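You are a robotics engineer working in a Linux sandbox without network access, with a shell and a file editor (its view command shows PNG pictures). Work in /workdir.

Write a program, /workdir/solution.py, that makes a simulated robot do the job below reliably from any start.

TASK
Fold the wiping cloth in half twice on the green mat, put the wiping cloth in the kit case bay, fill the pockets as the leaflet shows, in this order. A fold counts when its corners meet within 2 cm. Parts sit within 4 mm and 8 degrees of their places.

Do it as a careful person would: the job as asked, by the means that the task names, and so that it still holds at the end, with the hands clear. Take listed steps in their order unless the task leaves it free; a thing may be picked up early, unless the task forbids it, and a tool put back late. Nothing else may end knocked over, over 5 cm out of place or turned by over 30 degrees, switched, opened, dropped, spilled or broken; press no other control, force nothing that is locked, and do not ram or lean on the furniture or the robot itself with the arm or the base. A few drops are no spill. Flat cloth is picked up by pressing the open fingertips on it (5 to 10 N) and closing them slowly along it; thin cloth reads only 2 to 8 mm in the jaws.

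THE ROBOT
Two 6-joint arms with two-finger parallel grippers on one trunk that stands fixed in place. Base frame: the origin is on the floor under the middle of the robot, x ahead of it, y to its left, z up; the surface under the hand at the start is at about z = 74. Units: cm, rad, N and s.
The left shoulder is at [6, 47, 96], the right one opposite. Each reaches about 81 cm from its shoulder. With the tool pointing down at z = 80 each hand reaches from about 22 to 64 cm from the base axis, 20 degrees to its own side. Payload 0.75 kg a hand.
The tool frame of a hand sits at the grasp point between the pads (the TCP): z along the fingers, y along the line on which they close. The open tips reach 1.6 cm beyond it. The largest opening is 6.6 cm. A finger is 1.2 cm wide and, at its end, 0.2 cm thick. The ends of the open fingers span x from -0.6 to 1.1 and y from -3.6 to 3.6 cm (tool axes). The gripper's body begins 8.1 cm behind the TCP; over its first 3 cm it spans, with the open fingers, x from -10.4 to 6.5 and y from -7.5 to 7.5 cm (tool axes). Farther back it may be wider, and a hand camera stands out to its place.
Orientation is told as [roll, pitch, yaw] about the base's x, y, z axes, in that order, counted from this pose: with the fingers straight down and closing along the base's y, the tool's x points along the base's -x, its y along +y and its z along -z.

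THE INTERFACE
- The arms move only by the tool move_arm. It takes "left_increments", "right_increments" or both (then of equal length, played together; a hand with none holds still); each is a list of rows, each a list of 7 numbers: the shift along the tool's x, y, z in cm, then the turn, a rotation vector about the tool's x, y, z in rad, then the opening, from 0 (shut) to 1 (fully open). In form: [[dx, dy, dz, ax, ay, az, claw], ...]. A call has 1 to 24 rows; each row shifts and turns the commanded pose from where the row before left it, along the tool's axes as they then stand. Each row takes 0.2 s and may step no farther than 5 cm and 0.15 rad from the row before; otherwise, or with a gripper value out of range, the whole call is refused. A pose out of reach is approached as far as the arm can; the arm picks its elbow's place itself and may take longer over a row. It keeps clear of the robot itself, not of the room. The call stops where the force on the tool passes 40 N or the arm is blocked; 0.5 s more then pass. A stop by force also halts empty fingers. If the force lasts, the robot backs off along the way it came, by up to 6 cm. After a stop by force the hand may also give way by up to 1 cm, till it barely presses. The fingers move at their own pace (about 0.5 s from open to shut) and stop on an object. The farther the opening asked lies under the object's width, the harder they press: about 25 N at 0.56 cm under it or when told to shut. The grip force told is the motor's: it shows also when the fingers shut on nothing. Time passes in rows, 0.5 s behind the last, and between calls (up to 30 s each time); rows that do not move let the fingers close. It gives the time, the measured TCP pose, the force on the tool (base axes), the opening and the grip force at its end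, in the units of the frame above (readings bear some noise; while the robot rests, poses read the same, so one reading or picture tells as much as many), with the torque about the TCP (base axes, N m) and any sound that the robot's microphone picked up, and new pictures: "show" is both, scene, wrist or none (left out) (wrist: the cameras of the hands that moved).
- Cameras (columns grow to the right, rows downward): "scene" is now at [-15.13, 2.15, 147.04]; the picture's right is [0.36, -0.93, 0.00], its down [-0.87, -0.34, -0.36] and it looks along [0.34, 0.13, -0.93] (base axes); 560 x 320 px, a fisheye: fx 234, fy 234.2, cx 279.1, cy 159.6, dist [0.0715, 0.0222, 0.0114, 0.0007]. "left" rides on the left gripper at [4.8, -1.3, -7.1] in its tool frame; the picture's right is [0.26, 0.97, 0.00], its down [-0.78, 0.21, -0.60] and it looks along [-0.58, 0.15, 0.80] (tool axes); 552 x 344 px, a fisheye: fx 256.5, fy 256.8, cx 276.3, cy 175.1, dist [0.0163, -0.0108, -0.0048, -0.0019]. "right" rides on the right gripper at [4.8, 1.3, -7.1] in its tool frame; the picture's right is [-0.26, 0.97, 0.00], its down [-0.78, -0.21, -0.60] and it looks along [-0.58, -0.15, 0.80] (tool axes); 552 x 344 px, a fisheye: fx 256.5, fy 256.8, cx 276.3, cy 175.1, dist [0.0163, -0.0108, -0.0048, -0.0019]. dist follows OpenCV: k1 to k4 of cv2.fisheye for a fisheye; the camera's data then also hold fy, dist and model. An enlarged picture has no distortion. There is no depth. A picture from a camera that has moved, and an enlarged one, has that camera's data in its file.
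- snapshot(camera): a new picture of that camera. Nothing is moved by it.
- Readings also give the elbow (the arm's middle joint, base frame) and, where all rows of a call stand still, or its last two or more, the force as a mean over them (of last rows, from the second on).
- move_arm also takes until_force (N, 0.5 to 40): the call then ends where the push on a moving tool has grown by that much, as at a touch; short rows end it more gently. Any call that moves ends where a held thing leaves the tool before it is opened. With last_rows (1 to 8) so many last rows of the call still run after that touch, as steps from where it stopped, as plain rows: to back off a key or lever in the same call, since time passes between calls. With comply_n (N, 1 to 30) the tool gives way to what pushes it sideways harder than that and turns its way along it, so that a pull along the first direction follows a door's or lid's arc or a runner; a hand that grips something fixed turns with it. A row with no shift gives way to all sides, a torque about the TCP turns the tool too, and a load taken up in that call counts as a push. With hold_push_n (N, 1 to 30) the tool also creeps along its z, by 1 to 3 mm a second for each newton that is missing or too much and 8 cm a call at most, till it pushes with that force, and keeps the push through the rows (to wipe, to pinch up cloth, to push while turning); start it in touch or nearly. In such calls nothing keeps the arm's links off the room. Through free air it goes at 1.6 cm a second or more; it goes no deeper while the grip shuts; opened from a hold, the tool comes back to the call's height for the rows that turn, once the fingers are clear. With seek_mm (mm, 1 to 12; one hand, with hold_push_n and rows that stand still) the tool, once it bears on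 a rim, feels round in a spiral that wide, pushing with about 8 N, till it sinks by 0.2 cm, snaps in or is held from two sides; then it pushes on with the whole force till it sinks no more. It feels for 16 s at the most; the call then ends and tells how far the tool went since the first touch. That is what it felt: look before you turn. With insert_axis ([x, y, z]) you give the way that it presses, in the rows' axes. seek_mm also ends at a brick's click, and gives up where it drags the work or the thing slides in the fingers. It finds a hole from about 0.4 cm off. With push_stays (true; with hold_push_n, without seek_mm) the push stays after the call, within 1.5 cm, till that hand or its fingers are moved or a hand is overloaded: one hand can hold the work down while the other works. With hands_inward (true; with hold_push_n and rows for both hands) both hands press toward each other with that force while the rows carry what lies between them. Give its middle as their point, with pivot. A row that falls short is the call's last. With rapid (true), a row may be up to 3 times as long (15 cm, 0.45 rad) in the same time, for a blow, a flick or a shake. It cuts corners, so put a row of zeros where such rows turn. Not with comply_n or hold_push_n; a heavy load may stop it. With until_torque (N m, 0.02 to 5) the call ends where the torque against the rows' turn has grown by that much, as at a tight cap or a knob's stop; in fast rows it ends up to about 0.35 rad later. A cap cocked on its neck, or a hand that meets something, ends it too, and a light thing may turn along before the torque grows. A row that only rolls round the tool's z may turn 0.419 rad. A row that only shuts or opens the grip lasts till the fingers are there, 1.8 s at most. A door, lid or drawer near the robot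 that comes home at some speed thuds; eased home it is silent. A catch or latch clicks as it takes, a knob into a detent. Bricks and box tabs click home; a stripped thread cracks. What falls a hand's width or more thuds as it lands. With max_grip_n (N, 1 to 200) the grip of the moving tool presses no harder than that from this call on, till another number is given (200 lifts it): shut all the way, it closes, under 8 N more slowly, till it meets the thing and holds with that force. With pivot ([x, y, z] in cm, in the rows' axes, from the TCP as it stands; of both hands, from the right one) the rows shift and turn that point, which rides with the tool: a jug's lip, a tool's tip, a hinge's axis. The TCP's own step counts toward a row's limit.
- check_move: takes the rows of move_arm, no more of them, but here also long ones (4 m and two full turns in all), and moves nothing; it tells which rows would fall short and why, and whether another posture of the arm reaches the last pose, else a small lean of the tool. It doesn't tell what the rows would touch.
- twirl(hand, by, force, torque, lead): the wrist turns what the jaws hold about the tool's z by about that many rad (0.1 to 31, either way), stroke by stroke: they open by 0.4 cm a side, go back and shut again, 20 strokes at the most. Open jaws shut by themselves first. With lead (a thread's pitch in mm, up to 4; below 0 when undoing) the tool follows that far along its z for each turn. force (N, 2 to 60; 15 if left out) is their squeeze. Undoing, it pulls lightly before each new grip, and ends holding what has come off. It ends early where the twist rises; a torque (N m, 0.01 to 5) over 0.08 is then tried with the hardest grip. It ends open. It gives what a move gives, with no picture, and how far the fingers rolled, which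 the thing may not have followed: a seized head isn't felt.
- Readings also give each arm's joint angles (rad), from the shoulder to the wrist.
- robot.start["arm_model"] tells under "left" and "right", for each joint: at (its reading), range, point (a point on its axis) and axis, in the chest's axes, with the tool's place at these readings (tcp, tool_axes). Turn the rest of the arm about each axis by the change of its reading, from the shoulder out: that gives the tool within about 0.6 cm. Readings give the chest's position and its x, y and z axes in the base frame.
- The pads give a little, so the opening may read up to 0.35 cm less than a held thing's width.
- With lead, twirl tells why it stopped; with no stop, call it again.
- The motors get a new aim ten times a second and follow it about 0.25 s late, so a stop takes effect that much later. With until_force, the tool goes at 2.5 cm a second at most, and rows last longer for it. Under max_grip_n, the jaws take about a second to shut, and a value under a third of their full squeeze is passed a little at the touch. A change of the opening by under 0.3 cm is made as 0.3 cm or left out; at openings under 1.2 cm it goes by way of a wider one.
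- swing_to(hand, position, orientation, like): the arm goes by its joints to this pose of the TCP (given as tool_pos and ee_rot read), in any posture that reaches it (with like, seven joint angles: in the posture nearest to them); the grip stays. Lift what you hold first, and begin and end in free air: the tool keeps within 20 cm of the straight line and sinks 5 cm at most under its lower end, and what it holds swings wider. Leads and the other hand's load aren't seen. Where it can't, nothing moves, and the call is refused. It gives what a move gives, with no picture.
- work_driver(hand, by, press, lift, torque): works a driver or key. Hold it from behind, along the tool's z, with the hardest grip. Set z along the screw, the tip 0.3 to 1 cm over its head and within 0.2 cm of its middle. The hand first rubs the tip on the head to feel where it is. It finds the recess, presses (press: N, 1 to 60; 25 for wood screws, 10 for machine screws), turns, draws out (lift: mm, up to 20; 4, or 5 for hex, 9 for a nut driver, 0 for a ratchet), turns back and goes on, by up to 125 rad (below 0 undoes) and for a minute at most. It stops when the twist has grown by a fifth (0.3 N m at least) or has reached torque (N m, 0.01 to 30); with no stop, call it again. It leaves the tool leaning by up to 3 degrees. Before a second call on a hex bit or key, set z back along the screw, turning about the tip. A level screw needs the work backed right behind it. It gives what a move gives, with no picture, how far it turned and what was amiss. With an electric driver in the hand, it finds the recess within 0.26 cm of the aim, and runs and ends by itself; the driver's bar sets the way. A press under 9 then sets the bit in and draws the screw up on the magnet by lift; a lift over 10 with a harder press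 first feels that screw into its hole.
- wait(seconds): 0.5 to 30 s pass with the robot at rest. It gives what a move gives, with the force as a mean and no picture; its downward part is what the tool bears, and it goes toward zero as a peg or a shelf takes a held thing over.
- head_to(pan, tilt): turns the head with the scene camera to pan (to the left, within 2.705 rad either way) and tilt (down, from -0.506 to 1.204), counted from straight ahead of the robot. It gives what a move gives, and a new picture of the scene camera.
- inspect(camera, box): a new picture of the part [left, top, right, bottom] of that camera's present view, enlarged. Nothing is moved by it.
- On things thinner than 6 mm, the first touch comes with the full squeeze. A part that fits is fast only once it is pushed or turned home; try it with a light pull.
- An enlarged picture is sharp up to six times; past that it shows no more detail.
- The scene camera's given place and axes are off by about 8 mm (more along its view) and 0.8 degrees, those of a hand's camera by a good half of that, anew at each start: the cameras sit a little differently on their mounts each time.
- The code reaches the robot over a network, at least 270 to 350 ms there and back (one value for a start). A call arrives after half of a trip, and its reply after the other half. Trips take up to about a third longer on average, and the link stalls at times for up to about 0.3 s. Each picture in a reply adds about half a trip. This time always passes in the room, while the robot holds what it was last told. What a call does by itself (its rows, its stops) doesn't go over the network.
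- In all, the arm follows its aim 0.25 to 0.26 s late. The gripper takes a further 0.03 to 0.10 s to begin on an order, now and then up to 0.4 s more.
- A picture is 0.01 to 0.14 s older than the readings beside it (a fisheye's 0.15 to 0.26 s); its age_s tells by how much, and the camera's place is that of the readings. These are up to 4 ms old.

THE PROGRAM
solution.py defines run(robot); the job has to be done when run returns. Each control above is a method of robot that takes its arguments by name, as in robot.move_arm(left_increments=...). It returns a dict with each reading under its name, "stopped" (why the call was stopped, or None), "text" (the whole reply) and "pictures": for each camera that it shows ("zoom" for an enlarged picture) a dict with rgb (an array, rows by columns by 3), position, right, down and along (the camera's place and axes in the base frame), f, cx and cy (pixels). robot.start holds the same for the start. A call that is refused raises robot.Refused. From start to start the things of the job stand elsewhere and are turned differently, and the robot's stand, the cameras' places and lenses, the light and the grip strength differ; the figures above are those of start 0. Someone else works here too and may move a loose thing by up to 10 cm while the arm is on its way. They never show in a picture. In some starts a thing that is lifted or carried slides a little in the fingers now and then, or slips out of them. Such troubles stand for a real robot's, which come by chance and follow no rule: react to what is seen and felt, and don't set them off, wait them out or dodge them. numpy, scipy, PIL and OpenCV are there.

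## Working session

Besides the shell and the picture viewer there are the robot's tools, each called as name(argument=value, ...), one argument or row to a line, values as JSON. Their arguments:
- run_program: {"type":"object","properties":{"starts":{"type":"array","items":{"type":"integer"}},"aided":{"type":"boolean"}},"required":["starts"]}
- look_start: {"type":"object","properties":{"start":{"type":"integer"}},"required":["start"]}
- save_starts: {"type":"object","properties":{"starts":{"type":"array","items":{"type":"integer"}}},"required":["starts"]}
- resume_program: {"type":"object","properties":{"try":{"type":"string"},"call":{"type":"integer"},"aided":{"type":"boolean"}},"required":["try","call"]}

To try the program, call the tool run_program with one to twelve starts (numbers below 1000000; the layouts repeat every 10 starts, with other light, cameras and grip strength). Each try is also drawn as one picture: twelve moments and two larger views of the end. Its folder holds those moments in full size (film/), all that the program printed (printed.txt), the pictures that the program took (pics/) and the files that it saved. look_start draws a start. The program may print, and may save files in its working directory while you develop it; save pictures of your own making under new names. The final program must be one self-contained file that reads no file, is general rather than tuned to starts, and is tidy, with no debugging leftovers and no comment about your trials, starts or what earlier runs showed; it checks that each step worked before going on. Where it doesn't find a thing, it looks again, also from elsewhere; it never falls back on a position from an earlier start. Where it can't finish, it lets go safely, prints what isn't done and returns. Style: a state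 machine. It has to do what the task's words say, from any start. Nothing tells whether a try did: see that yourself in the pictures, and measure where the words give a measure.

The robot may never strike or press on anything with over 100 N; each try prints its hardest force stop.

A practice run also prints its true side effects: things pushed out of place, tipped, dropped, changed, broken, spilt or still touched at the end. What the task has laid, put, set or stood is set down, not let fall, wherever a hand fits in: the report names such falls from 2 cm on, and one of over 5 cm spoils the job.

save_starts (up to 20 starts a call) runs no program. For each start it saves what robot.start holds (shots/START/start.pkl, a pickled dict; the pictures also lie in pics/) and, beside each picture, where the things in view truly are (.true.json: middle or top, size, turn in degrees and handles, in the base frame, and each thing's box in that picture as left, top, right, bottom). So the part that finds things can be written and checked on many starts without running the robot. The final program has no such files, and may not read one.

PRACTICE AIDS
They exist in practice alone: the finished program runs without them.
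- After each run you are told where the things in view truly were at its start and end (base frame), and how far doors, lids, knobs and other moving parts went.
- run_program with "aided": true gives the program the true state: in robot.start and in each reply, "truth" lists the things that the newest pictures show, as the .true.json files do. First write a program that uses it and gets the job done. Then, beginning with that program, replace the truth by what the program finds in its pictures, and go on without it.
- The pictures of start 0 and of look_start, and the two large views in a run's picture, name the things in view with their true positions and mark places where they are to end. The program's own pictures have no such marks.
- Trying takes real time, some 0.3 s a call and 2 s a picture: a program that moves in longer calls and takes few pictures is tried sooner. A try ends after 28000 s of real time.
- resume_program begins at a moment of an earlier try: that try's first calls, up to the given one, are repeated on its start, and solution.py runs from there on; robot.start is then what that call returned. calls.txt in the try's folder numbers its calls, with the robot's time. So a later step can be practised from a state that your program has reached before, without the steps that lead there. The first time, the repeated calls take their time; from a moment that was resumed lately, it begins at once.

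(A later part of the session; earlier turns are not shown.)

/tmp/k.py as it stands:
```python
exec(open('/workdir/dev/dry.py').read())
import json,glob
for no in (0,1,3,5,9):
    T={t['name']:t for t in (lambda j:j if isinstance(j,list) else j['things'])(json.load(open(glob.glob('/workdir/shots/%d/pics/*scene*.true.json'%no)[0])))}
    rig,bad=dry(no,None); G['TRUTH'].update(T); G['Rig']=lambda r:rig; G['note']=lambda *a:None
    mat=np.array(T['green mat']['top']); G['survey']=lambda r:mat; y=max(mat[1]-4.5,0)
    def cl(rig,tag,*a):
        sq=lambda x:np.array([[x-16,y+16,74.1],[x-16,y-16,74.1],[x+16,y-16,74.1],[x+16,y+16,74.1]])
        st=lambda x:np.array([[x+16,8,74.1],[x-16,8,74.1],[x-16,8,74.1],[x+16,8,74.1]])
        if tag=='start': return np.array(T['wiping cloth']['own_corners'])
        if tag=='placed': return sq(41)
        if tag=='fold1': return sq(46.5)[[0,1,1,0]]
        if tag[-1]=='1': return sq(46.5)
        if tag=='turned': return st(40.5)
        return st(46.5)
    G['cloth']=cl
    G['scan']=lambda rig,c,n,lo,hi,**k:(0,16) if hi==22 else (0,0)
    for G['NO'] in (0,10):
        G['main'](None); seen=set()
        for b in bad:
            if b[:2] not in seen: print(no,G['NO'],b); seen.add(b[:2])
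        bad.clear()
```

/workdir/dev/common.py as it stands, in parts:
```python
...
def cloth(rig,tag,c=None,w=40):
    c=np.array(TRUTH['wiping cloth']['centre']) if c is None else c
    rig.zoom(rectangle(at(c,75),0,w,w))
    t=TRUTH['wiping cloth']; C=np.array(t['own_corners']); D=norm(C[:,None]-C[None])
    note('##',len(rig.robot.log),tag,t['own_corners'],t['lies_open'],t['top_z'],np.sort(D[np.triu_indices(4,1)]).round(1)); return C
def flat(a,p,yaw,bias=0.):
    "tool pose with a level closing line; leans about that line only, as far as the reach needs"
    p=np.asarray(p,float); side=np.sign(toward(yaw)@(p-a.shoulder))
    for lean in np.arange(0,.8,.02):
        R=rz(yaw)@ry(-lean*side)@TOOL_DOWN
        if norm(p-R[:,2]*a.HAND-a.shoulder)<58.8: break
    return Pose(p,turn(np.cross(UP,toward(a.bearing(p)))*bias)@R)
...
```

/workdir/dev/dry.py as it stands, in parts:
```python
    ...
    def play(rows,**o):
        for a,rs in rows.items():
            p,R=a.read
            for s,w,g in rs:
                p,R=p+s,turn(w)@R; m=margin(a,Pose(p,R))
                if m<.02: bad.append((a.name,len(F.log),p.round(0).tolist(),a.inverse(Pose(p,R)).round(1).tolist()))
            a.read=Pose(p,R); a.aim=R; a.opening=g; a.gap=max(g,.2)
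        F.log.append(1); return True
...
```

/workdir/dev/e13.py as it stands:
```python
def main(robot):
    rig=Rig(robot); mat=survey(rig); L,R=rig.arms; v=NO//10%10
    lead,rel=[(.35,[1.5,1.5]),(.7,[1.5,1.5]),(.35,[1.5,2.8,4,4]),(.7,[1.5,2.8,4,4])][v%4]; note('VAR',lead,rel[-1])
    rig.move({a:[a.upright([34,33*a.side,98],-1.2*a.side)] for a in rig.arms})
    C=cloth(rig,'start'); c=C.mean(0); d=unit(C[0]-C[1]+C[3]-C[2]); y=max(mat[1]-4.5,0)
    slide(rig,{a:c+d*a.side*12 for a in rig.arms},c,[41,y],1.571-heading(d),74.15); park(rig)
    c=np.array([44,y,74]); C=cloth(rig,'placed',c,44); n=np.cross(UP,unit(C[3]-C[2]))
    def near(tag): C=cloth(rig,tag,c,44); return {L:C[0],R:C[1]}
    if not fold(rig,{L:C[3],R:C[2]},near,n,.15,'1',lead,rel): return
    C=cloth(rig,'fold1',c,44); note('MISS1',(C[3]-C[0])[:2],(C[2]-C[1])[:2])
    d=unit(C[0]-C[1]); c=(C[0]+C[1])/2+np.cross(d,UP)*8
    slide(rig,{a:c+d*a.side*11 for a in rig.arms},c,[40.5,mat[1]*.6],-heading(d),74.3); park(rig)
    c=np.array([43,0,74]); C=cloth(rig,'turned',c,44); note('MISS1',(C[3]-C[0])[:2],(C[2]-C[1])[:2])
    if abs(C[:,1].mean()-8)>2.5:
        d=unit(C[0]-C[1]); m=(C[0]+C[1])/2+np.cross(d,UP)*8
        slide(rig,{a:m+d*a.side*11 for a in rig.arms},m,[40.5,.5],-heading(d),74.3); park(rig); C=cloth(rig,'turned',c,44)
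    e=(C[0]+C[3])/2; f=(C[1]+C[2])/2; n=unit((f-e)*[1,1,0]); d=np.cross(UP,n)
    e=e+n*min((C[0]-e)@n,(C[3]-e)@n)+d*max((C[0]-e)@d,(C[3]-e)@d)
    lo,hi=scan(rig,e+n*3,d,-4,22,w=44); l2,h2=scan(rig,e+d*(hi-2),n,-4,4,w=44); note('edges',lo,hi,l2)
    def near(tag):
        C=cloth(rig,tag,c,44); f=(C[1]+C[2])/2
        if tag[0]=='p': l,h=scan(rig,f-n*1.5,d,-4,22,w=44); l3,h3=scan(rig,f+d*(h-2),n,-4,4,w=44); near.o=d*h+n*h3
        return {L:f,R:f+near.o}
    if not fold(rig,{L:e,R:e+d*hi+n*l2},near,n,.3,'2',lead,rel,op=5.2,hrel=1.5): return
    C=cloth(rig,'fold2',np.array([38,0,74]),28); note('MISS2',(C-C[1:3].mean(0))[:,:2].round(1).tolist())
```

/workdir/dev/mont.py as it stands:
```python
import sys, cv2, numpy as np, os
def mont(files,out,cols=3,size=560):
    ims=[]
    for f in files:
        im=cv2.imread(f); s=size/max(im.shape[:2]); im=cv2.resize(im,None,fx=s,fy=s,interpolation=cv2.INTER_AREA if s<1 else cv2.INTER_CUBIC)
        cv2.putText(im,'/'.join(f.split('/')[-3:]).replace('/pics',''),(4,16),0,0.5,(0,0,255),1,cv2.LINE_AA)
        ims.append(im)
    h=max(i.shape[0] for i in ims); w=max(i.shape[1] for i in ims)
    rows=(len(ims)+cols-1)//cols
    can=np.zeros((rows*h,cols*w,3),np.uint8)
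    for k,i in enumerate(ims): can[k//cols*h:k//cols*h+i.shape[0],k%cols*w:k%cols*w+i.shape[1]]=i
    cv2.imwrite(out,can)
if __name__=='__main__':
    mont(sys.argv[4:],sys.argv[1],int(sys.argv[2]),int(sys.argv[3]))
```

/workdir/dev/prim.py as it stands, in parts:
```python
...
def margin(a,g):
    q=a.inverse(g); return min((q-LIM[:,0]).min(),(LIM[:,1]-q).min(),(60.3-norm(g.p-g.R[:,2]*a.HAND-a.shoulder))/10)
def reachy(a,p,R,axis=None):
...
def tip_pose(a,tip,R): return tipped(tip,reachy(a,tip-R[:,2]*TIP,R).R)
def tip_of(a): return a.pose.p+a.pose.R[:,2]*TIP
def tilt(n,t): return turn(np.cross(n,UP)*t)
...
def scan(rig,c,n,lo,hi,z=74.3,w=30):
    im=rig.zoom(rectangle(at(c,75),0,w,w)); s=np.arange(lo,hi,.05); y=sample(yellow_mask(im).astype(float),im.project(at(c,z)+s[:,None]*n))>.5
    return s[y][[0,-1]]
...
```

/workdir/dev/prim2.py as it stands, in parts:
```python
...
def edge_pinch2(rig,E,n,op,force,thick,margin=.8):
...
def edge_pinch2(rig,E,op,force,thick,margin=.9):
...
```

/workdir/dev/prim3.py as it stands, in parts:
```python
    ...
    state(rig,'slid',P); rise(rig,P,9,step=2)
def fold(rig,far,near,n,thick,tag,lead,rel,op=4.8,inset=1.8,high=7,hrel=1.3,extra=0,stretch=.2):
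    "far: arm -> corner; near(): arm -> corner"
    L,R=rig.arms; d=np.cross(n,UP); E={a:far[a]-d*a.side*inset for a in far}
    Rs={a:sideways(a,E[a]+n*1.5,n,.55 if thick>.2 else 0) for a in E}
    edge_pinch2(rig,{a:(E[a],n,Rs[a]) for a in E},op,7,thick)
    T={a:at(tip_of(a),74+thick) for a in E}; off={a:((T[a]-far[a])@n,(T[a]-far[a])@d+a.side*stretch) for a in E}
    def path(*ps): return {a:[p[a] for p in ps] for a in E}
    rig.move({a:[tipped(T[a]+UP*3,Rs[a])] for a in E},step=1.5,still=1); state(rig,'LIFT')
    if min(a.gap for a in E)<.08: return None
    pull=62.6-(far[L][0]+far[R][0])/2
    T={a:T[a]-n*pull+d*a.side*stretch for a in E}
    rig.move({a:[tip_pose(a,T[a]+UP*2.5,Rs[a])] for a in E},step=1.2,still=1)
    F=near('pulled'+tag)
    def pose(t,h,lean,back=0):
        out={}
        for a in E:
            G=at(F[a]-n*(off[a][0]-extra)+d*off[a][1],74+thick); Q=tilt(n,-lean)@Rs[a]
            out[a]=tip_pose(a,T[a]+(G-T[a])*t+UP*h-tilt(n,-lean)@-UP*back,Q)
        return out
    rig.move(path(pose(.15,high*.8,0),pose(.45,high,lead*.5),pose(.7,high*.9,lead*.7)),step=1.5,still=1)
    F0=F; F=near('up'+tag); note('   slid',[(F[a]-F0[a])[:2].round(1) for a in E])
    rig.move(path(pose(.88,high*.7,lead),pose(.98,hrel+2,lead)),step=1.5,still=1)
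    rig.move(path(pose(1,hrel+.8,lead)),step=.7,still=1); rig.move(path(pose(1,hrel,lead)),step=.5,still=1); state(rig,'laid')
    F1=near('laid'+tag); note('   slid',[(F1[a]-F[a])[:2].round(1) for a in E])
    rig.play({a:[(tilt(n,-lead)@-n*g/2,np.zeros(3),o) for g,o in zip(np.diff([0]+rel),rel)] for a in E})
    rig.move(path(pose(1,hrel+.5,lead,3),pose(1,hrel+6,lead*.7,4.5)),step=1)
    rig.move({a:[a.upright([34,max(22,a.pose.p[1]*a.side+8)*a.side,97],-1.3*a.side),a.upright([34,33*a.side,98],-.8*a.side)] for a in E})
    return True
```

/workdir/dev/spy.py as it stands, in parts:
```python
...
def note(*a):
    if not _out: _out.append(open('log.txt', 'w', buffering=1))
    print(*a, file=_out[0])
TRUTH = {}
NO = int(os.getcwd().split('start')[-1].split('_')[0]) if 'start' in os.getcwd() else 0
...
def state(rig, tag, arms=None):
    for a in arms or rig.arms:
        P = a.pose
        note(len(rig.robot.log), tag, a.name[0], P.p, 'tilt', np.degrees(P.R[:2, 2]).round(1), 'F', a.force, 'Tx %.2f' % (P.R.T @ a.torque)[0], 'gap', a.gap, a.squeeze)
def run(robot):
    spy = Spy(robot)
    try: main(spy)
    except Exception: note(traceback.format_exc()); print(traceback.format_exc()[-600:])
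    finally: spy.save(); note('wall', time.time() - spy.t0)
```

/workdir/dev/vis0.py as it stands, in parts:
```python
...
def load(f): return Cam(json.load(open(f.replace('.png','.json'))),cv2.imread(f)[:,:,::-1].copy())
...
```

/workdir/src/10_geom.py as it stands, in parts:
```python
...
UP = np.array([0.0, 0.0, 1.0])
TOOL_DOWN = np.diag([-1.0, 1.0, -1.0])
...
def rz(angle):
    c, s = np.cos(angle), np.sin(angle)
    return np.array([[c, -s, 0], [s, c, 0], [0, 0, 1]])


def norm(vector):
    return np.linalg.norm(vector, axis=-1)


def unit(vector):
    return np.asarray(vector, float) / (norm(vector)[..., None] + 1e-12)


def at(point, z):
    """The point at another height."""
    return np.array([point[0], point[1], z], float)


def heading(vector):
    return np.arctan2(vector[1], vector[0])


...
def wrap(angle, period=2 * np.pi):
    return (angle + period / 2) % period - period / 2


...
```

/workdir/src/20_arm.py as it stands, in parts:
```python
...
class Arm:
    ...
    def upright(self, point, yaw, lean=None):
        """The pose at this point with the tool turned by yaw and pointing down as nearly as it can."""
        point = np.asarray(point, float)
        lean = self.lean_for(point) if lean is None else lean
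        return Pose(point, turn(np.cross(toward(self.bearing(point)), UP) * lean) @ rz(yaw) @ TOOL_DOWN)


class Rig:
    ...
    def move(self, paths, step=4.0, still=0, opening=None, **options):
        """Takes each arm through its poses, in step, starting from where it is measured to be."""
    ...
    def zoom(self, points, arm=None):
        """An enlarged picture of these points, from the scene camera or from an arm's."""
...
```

```bash
cd /workdir; python3 - <<'E'
import pickle,numpy as np
np.set_printoptions(precision=2,suppress=True,linewidth=200)
for n in (71,0):
  L=pickle.load(open('runs/016_start%d/log.pkl'%n,'rb'))
  for c in L:
    if c['name']=='move_arm' and (c['n']>=60+8*(n==0) or 38<=c['n']<=46 and n): r=c['r']; print(c['n'],np.array(r['left_tool_pos']),np.array(r['left_joint angles'])[[0,1,3,4,5,6]],np.array(r['right_tool_pos']),np.array(r['right_joint angles'])[[0,1,3,4,5,6]])
E
python3 - <<'E'
import glob,subprocess
fs=[]
for n in (0,14,55,44):
    z=sorted(glob.glob('/workdir/runs/016_start%d/pics/*zoom.png'%n))
    fs+=z[5:7]+(z[-2:] if n==0 else [])
subprocess.run(['python3','/workdir/dev/mont.py','/workdir/view/a.png','4','450']+fs[:8])
E
```

```text
38 [52.84 13.61 76.1 ] [ 0.59  1.03  0.88  0.07  1.2  -0.99] [ 52.8  -15.24  76.13] [ 0.58  1.04  0.87  0.03  1.26 -1.  ]
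39 [59.62 13.64 79.99] [ 0.52  1.07  0.7   0.12  1.15 -1.08] [ 59.18 -15.24  79.96] [ 0.51  1.06  0.72  0.09  1.19 -1.1 ]
41 [41.41 14.22 80.66] [ 0.87  0.5   1.86 -0.68  0.5  -0.16] [ 41.64 -14.78  80.54] [ 0.88  0.51  1.84 -0.73  0.56 -0.14]
43 [33.97 14.7  79.23] [ 1.11  0.46  2.14 -1.4   0.56  0.77] [ 35.05 -13.35  80.27] [ 1.12  0.48  2.08 -1.41  0.62  0.75]
44 [33.11 14.62 77.46] [ 1.13  0.51  2.14 -1.44  0.57  0.83] [ 34.07 -13.75  78.01] [ 1.14  0.53  2.09 -1.44  0.63  0.8 ]
45 [32.84 14.86 76.12] [ 1.13  0.54  2.14 -1.47  0.56  0.87] [ 33.9  -13.85  76.88] [ 1.14  0.56  2.09 -1.47  0.62  0.85]
61 [53.55  6.48 80.74] [ 0.56  0.95  0.99  0.57  0.95 -1.16] [53.89 -5.99 81.27] [ 0.54  1.1   0.69  0.59  1.21 -1.29]
62 [54.11  6.16 77.88] [ 0.56  1.03  0.93  0.59  0.93 -1.19] [54.09 -6.02 77.43] [ 0.54  1.18  0.65  0.61  1.19 -1.31]
63 [54.34  6.12 77.31] [ 0.56  1.05  0.93  0.61  0.91 -1.21] [54.41 -5.87 76.51] [ 0.54  1.22  0.61  0.61  1.18 -1.32]
64 [54.17  6.34 76.2 ] [ 0.56  1.06  0.94  0.61  0.89 -1.21] [54.51 -5.86 75.97] [ 0.54  1.22  0.62  0.61  1.16 -1.33]
65 [54.23  6.33 76.2 ] [ 0.56  1.06  0.94  0.61  0.89 -1.21] [54.54 -5.81 75.72] [ 0.54  1.23  0.62  0.61  1.15 -1.33]
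66 [52.52  5.66 76.16] [ 0.58  1.    1.07  0.66  0.8  -1.24] [52.4  -5.46 75.73] [ 0.56  1.11  0.87  0.67  1.02 -1.41]
67 [51.28  5.82 76.25] [ 0.61  0.97  1.12  0.59  0.79 -1.22] [51.34 -5.69 75.8 ] [ 0.58  1.07  0.93  0.63  1.   -1.41]
68 [57.47  5.92 78.8 ] [ 0.54  1.08  0.82  0.6   0.89 -1.24] [56.86 -4.73 79.37] [ 0.45  1.2   1.1   1.94  1.04 -2.9 ]
72 [39.71  4.26 80.69] [ 0.91  0.57  1.83 -0.61  0.04 -0.1 ] [40.35 -6.56 79.08] [ 0.78  0.59  1.89  1.83  0.23 -2.83]
74 [39.48  4.22 80.7 ] [ 0.92  0.57  1.84 -1.03  0.04  0.31] [39.66 -6.45 79.38] [ 0.81  0.58  1.93  2.06  0.22 -3.06]
75 [38.78  4.33 80.36] [ 0.94  0.56  1.86 -1.55  0.05  0.84] [39.5  -6.47 79.35] [ 0.81  0.58  1.93  2.09  0.22 -3.05]
76 [37.96  4.52 79.98] [ 0.96  0.56  1.9  -2.    0.09  1.29] [39.32 -6.44 79.4 ] [ 0.81  0.57  1.93  2.09  0.21 -3.05]
78 [39.1   5.28 80.57] [ 0.93  0.55  1.89 -1.72  0.07  0.98] [40.3  -6.96 79.74] [ 0.79  0.57  1.9   1.73  0.2  -2.74]
79 [37.87  4.95 80.89] [ 0.96  0.53  1.92 -1.98  0.12  1.27] [39.81 -6.76 80.3 ] [ 0.81  0.55  1.94  2.06  0.19 -3.05]
80 [34.47 32.34 98.21] [ 0.46 -0.12  1.97  0.03  1.25 -0.36] [ 34.05 -33.05  98.44] [ 0.47 -0.11  1.96 -0.02  1.3  -0.34]
69 [54.26  8.2  80.86] [ 0.51  1.01  0.87  0.61  1.11 -1.28] [52.45 -5.41 80.14] [ 0.59  1.    0.9   0.55  1.04 -1.19]
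70 [55.3   7.67 78.21] [ 0.51  1.12  0.75  0.6   1.12 -1.3 ] [53.26 -4.94 77.5 ] [ 0.59  1.1   0.81  0.55  1.04 -1.2 ]
71 [55.37  7.68 77.51] [ 0.51  1.13  0.75  0.6   1.1  -1.31] [53.54 -4.99 76.8 ] [ 0.59  1.1   0.81  0.54  1.01 -1.21]
72 [55.2   7.8  76.42] [ 0.51  1.14  0.78  0.61  1.07 -1.32] [53.21 -4.94 75.93] [ 0.59  1.11  0.83  0.55  0.99 -1.22]
73 [55.41  7.69 76.24] [ 0.51  1.15  0.76  0.61  1.07 -1.32] [53.33 -4.85 75.71] [ 0.59  1.12  0.81  0.55  0.99 -1.22]
74 [53.25  7.19 76.26] [ 0.54  1.05  0.96  0.67  0.96 -1.37] [51.31 -4.33 75.73] [ 0.61  1.05  0.97  0.59  0.89 -1.25]
75 [52.09  7.39 76.31] [ 0.56  1.02  1.01  0.61  0.95 -1.36] [50.22 -4.54 75.78] [ 0.63  1.01  1.03  0.55  0.87 -1.25]
76 [59.89  7.34 79.5 ] [ 0.46  1.12  0.77  0.8   0.92 -1.57] [57.92 -4.57 78.61] [ 0.54  1.12  0.79  0.71  0.86 -1.44]
80 [43.23  7.4  80.75] [ 0.71  0.61  1.69  0.76  0.42 -1.57] [41.67 -5.12 80.29] [ 0.79  0.62  1.67  0.59  0.37 -1.36]
82 [35.79  8.26 79.59] [ 0.86  0.49  2.03  1.75  0.13 -2.52] [34.36 -3.72 79.2 ] [ 0.98  0.55  1.91  0.57  0.05 -1.27]
83 [35.63  7.85 79.75] [ 0.88  0.49  2.04  2.12  0.13 -2.88] [33.96 -3.31 79.27] [ 0.99  0.55  1.91  0.68  0.03 -1.36]
84 [34.93  8.3  77.04] [ 0.88  0.55  2.04  2.23  0.14 -2.99] [33.45 -3.75 76.99] [ 1.    0.6   1.91  1.19  0.02 -1.87]
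86 [35.28  8.4  77.13] [ 0.87  0.55  2.04  2.13  0.14 -2.9 ] [34.06 -4.   76.88] [ 0.98  0.6   1.91  1.43  0.04 -2.13]
87 [33.75  8.41 85.76] [ 0.86  0.32  1.98  0.61  0.36 -1.31] [32.45 -3.88 85.37] [ 0.98  0.39  1.87  0.32  0.33 -0.94]
88 [34.82 31.91 99.35] [ 0.48 -0.1   1.91  0.01  1.31 -0.35] [ 34.97 -32.28  99.42] [ 0.49 -0.11  1.92 -0.04  1.29 -0.33]
```

View /workdir/view/a.png

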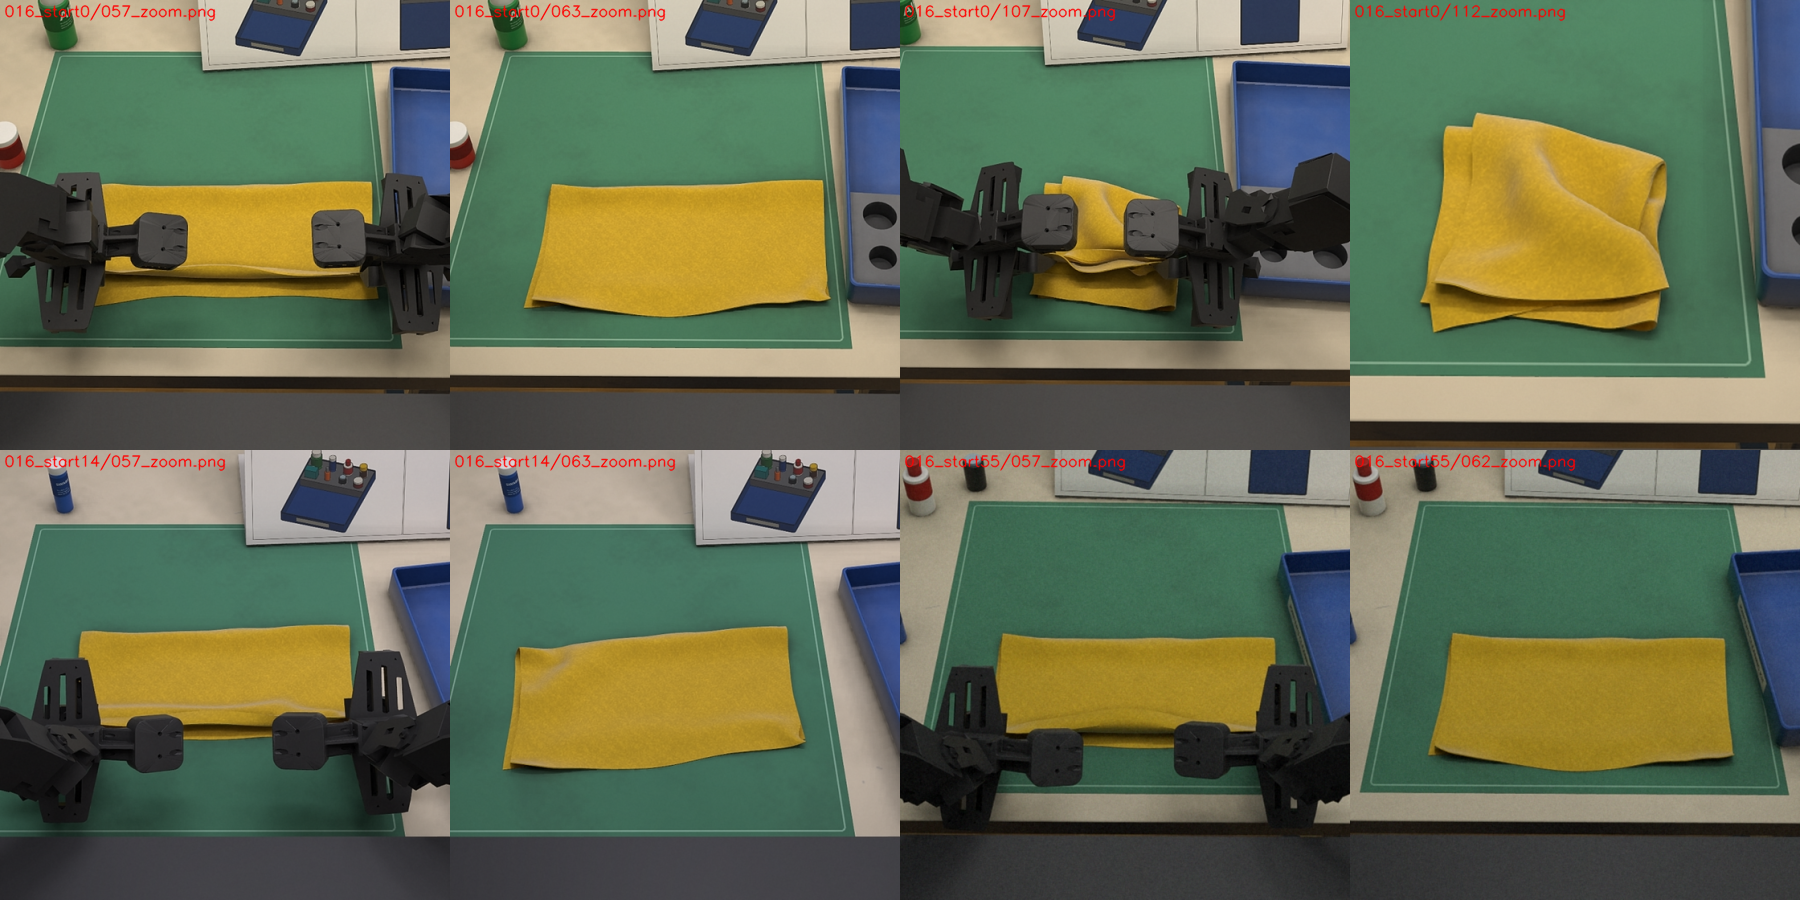

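```bash
cd /workdir; python3 - <<'E'
s=open('dev/prim3.py').read()
s=s.replace("extra=0,stretch=.2)","extra=0,stretch=.2,away=.5,fold_at=62.6)").replace("pull=62.6-","pull=fold_at-")
s=s.replace("-tilt(n,-lean)@-UP*back,Q)","+tilt(n,-away)@UP*back,Q)").replace("pose(1,hrel+.5,lead,3),pose(1,hrel+6,lead*.7,4.5)","pose(1,hrel,lead,3.5),pose(1,hrel+6,lead*.7,4.5)")
s+='''
def transfer(rig,c,out,yaws,op=5.5):
    R=rig.right; bay=TRUTH['kit case bay']; B=np.array(bay['top']); k=B-TRUTH['kit case']['centre']; ax=unit(np.cross(UP,k*[1,1,0]))
    lo,hi=scan(rig,c,out,-12,12,z=75); e=c+out*hi; full=hi-lo; yaw=wrap(heading(out)+1.571-.8,np.pi)+.8
    Q=flat(R,at(e-out*1.9,76),yaw).R
    edge_pinch2(rig,{R:(e,-out,Q)},op,8,.7); m=tip_of(R); D=(e-m)@out; H=full-D
    to=min([ax,-ax],key=lambda x:abs(wrap(yaw+wrap(heading(x)-heading(out))-.4))); dy=wrap(heading(to)-heading(out))
    def pose(p,h,t=1,lean=0): return tip_pose(R,at(p,74.8+h),rz(dy*t)@tilt(out,-lean)@(Q if t==0 else rz(yaw)@TOOL_DOWN))
    end=B+to*(full/2+1-D); s=end-to*(H+2)
    rig.move({R:[pose(m,3,0,.15),pose(m-out*2,H*.7,0,.1),pose(m-out*4,H+8,0)]},step=1.5,still=2); state(rig,'LIFT',[R]); cloth(rig,'hang3',c,40)
    rig.move({R:[pose(m-out*4+(s-m+out*4)*t,H+8,t) for t in np.linspace(0,1,5)]},step=2.5,still=3)
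    rig.move({R:[pose(s,H+1),pose(end-to*(H-2),H-2.5,1,.1),pose(end-to*H/2,H/2,1,.3),pose(end-to*2,2.7,1,.4),pose(end,1.3,1,.4)]},step=1.2,still=1); state(rig,'laid',[R]); cloth(rig,'laid3',B,36)
    rig.play({R:[(to*g/2,np.zeros(3),o) for g,o in ((1.4,1.4),(1,2.4),(0,2.4))]})
    rig.move({R:[pose(end+to*2,3,1,.4),pose(end+to*3,10,1,.4)]},step=1.2)
    rig.move({R:[R.upright([25,-55,102],0)]}); C=cloth(rig,'bay',B,36); note('MISS3',((C-C[1:3].mean(0))@rz(dy))[:,:2].round(1).tolist(),norm(C[:,None]-C[None]).max().round(1))
'''
open('dev/prim3.py','w').write(s)
s=open('dev/e13.py').read()
s=s.replace("lead,rel=[(.35,[1.5,1.5]),(.7,[1.5,1.5]),(.35,[1.5,2.8,4,4]),(.7,[1.5,2.8,4,4])][v%4]; note('VAR',lead,rel[-1])","away,rel=[(.3,[1.5,1.5]),(.7,[1.5,1.5]),(.3,[2.1,2.1]),(.7,[2.1,2.1])][v%4]; t=NO//100%2; force=[4,8][v//4%2]; note('VAR',away,rel[-1],t,force)")
s=s.replace("'1',lead,rel)","'1',.4,[1.5,1.5],stretch=.45,fold_at=61)").replace("'2',lead,rel,op=5.2,hrel=1.5)","'2',0.05,rel,op=5.2,hrel=1.5,away=away,fold_at=61,high=6)")
s=s.replace("y=max(mat[1]-4.5,0)","y=[6,0,0,1,1,0,1,3.5,0,0][NO%10]; X=min(39.5,mat[0]-6.5)")
s=s.replace("[40.5,mat[1]*.6],-heading(d),74.3)","[X,y],-heading(d),74.3,force)").replace("if abs(C[:,1].mean()-8)>2.5:","if abs(C[:,1].mean()-8)>1.5 or C[:,0].max()>56.2:").replace("m,[40.5,.5],-heading(d),74.3)","m,[X,0],-heading(d),74.3,force)")
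s=s.replace("C=cloth(rig,'turned',c,44)\n","C=cloth(rig,'turned',c,44); note('MISS1',(C[3]-C[0])[:2],(C[2]-C[1])[:2])\n")
s=s.replace("round(1).tolist())","round(1).tolist(),norm(C[:,None]-C[None]).max().round(1))")
s+="    n=unit((C[1]-C[2])*0+n); transfer(rig,C[1:3].mean(0)-n*8+d*8,[-n,d][t],0)\n"
open('dev/e14.py','w').write(s)
s=open('dev/prim.py').read()
s=s.replace("(60.3-norm(","(q[4]-.2),(60.3-norm(")
open('dev/prim.py','w').write(s)
E
dev/build.sh dev/common.py dev/prim.py dev/prim2.py dev/prim3.py dev/e14.py; sed -i "s/st(40.5)/st(39.5)/; s/46.5/45/g; s/(0,16) if hi==22 else (0,0)/(0,16) if hi==22 else (0,0) if hi==4 else (-8,8)/; s/in (0,10):/in (no,110+no):/; s/if tag=='turned'/if tag=='fold2': return st(45)[[1,1,1,1]]\n        if tag=='turned'/" /tmp/k.py; python3 /tmp/k.py
```

```text
built
0 0 ('right', 17, [33.0, -10.0, 79.0], [1.0, 0.5, 2.0, -0.8, 0.2, 0.1])
0 0 ('right', 18, [33.0, -10.0, 78.0], [1.0, 0.5, 2.0, -0.8, 0.2, 0.2])
0 0 ('right', 19, [32.0, -10.0, 77.0], [1.0, 0.5, 2.1, -0.9, 0.2, 0.3])
0 0 ('right', 20, [33.0, -10.0, 77.0], [1.0, 0.5, 2.0, -0.9, 0.2, 0.2])
0 0 ('right', 21, [32.0, -10.0, 78.0], [1.0, 0.5, 2.0, -0.9, 0.2, 0.2])
0 0 ('right', 45, [43.0, -0.0, 81.0], [0.8, 1.3, 0.2, 0.2, 1.7, -0.7])
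0 0 ('right', 46, [43.0, -0.0, 78.0], [0.8, 1.3, 0.3, 0.2, 1.6, -0.7])
0 0 ('right', 47, [43.0, -0.0, 78.0], [0.8, 1.3, 0.3, 0.2, 1.6, -0.7])
0 0 ('right', 48, [43.0, -0.0, 77.0], [0.8, 1.3, 0.3, 0.2, 1.6, -0.7])
0 0 ('right', 49, [43.0, -0.0, 76.0], [0.8, 1.3, 0.3, 0.2, 1.5, -0.7])
0 0 ('right', 50, [43.0, -0.0, 76.0], [0.8, 1.3, 0.4, 0.2, 1.5, -0.7])
0 110 ('right', 74, [33.0, -10.0, 79.0], [1.0, 0.5, 2.0, -0.8, 0.2, 0.1])
0 110 ('right', 75, [33.0, -10.0, 78.0], [1.0, 0.5, 2.0, -0.8, 0.2, 0.2])
0 110 ('right', 76, [32.0, -10.0, 77.0], [1.0, 0.5, 2.1, -0.9, 0.2, 0.3])
0 110 ('right', 77, [33.0, -10.0, 77.0], [1.0, 0.5, 2.0, -0.9, 0.2, 0.2])
0 110 ('right', 78, [32.0, -10.0, 78.0], [1.0, 0.5, 2.0, -0.9, 0.2, 0.2])
1 1 ('right', 45, [43.0, -0.0, 81.0], [0.8, 1.3, 0.2, 0.2, 1.7, -0.7])
1 1 ('right', 46, [43.0, -0.0, 78.0], [0.8, 1.3, 0.3, 0.2, 1.6, -0.7])
1 1 ('right', 47, [43.0, -0.0, 78.0], [0.8, 1.3, 0.3, 0.2, 1.6, -0.7])
1 1 ('right', 48, [43.0, -0.0, 77.0], [0.8, 1.3, 0.3, 0.2, 1.6, -0.7])
1 1 ('right', 49, [43.0, -0.0, 76.0], [0.8, 1.3, 0.3, 0.2, 1.5, -0.7])
1 1 ('right', 50, [43.0, -0.0, 76.0], [0.8, 1.3, 0.4, 0.2, 1.5, -0.7])
3 3 ('right', 45, [43.0, -0.0, 81.0], [0.8, 1.3, 0.2, 0.2, 1.7, -0.7])
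3 3 ('right', 46, [43.0, -0.0, 78.0], [0.8, 1.3, 0.3, 0.2, 1.6, -0.7])
3 3 ('right', 47, [43.0, -0.0, 78.0], [0.8, 1.3, 0.3, 0.2, 1.6, -0.7])
3 3 ('right', 48, [43.0, -0.0, 77.0], [0.8, 1.3, 0.3, 0.2, 1.6, -0.7])
3 3 ('right', 49, [43.0, -0.0, 76.0], [0.8, 1.3, 0.3, 0.2, 1.5, -0.7])
3 3 ('right', 50, [43.0, -0.0, 76.0], [0.8, 1.3, 0.4, 0.2, 1.5, -0.7])
5 5 ('right', 45, [43.0, -0.0, 81.0], [0.8, 1.3, 0.2, 0.2, 1.7, -0.7])
5 5 ('right', 46, [43.0, -0.0, 78.0], [0.8, 1.3, 0.3, 0.2, 1.6, -0.7])
5 5 ('right', 47, [43.0, -0.0, 78.0], [0.8, 1.3, 0.3, 0.2, 1.6, -0.7])
5 5 ('right', 48, [43.0, -0.0, 77.0], [0.8, 1.3, 0.3, 0.2, 1.6, -0.7])
5 5 ('right', 49, [43.0, -0.0, 76.0], [0.8, 1.3, 0.3, 0.2, 1.5, -0.7])
5 5 ('right', 50, [43.0, -0.0, 76.0], [0.8, 1.3, 0.4, 0.2, 1.5, -0.7])
9 9 ('right', 45, [43.0, -0.0, 81.0], [0.8, 1.3, 0.2, 0.2, 1.7, -0.7])
9 9 ('right', 46, [43.0, -0.0, 78.0], [0.8, 1.3, 0.3, 0.2, 1.6, -0.7])
9 9 ('right', 47, [43.0, -0.0, 78.0], [0.8, 1.3, 0.3, 0.2, 1.6, -0.7])
9 9 ('right', 48, [43.0, -0.0, 77.0], [0.8, 1.3, 0.3, 0.2, 1.6, -0.7])
9 9 ('right', 49, [43.0, -0.0, 76.0], [0.8, 1.3, 0.3, 0.2, 1.5, -0.7])
9 9 ('right', 50, [43.0, -0.0, 76.0], [0.8, 1.3, 0.4, 0.2, 1.5, -0.7])
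```

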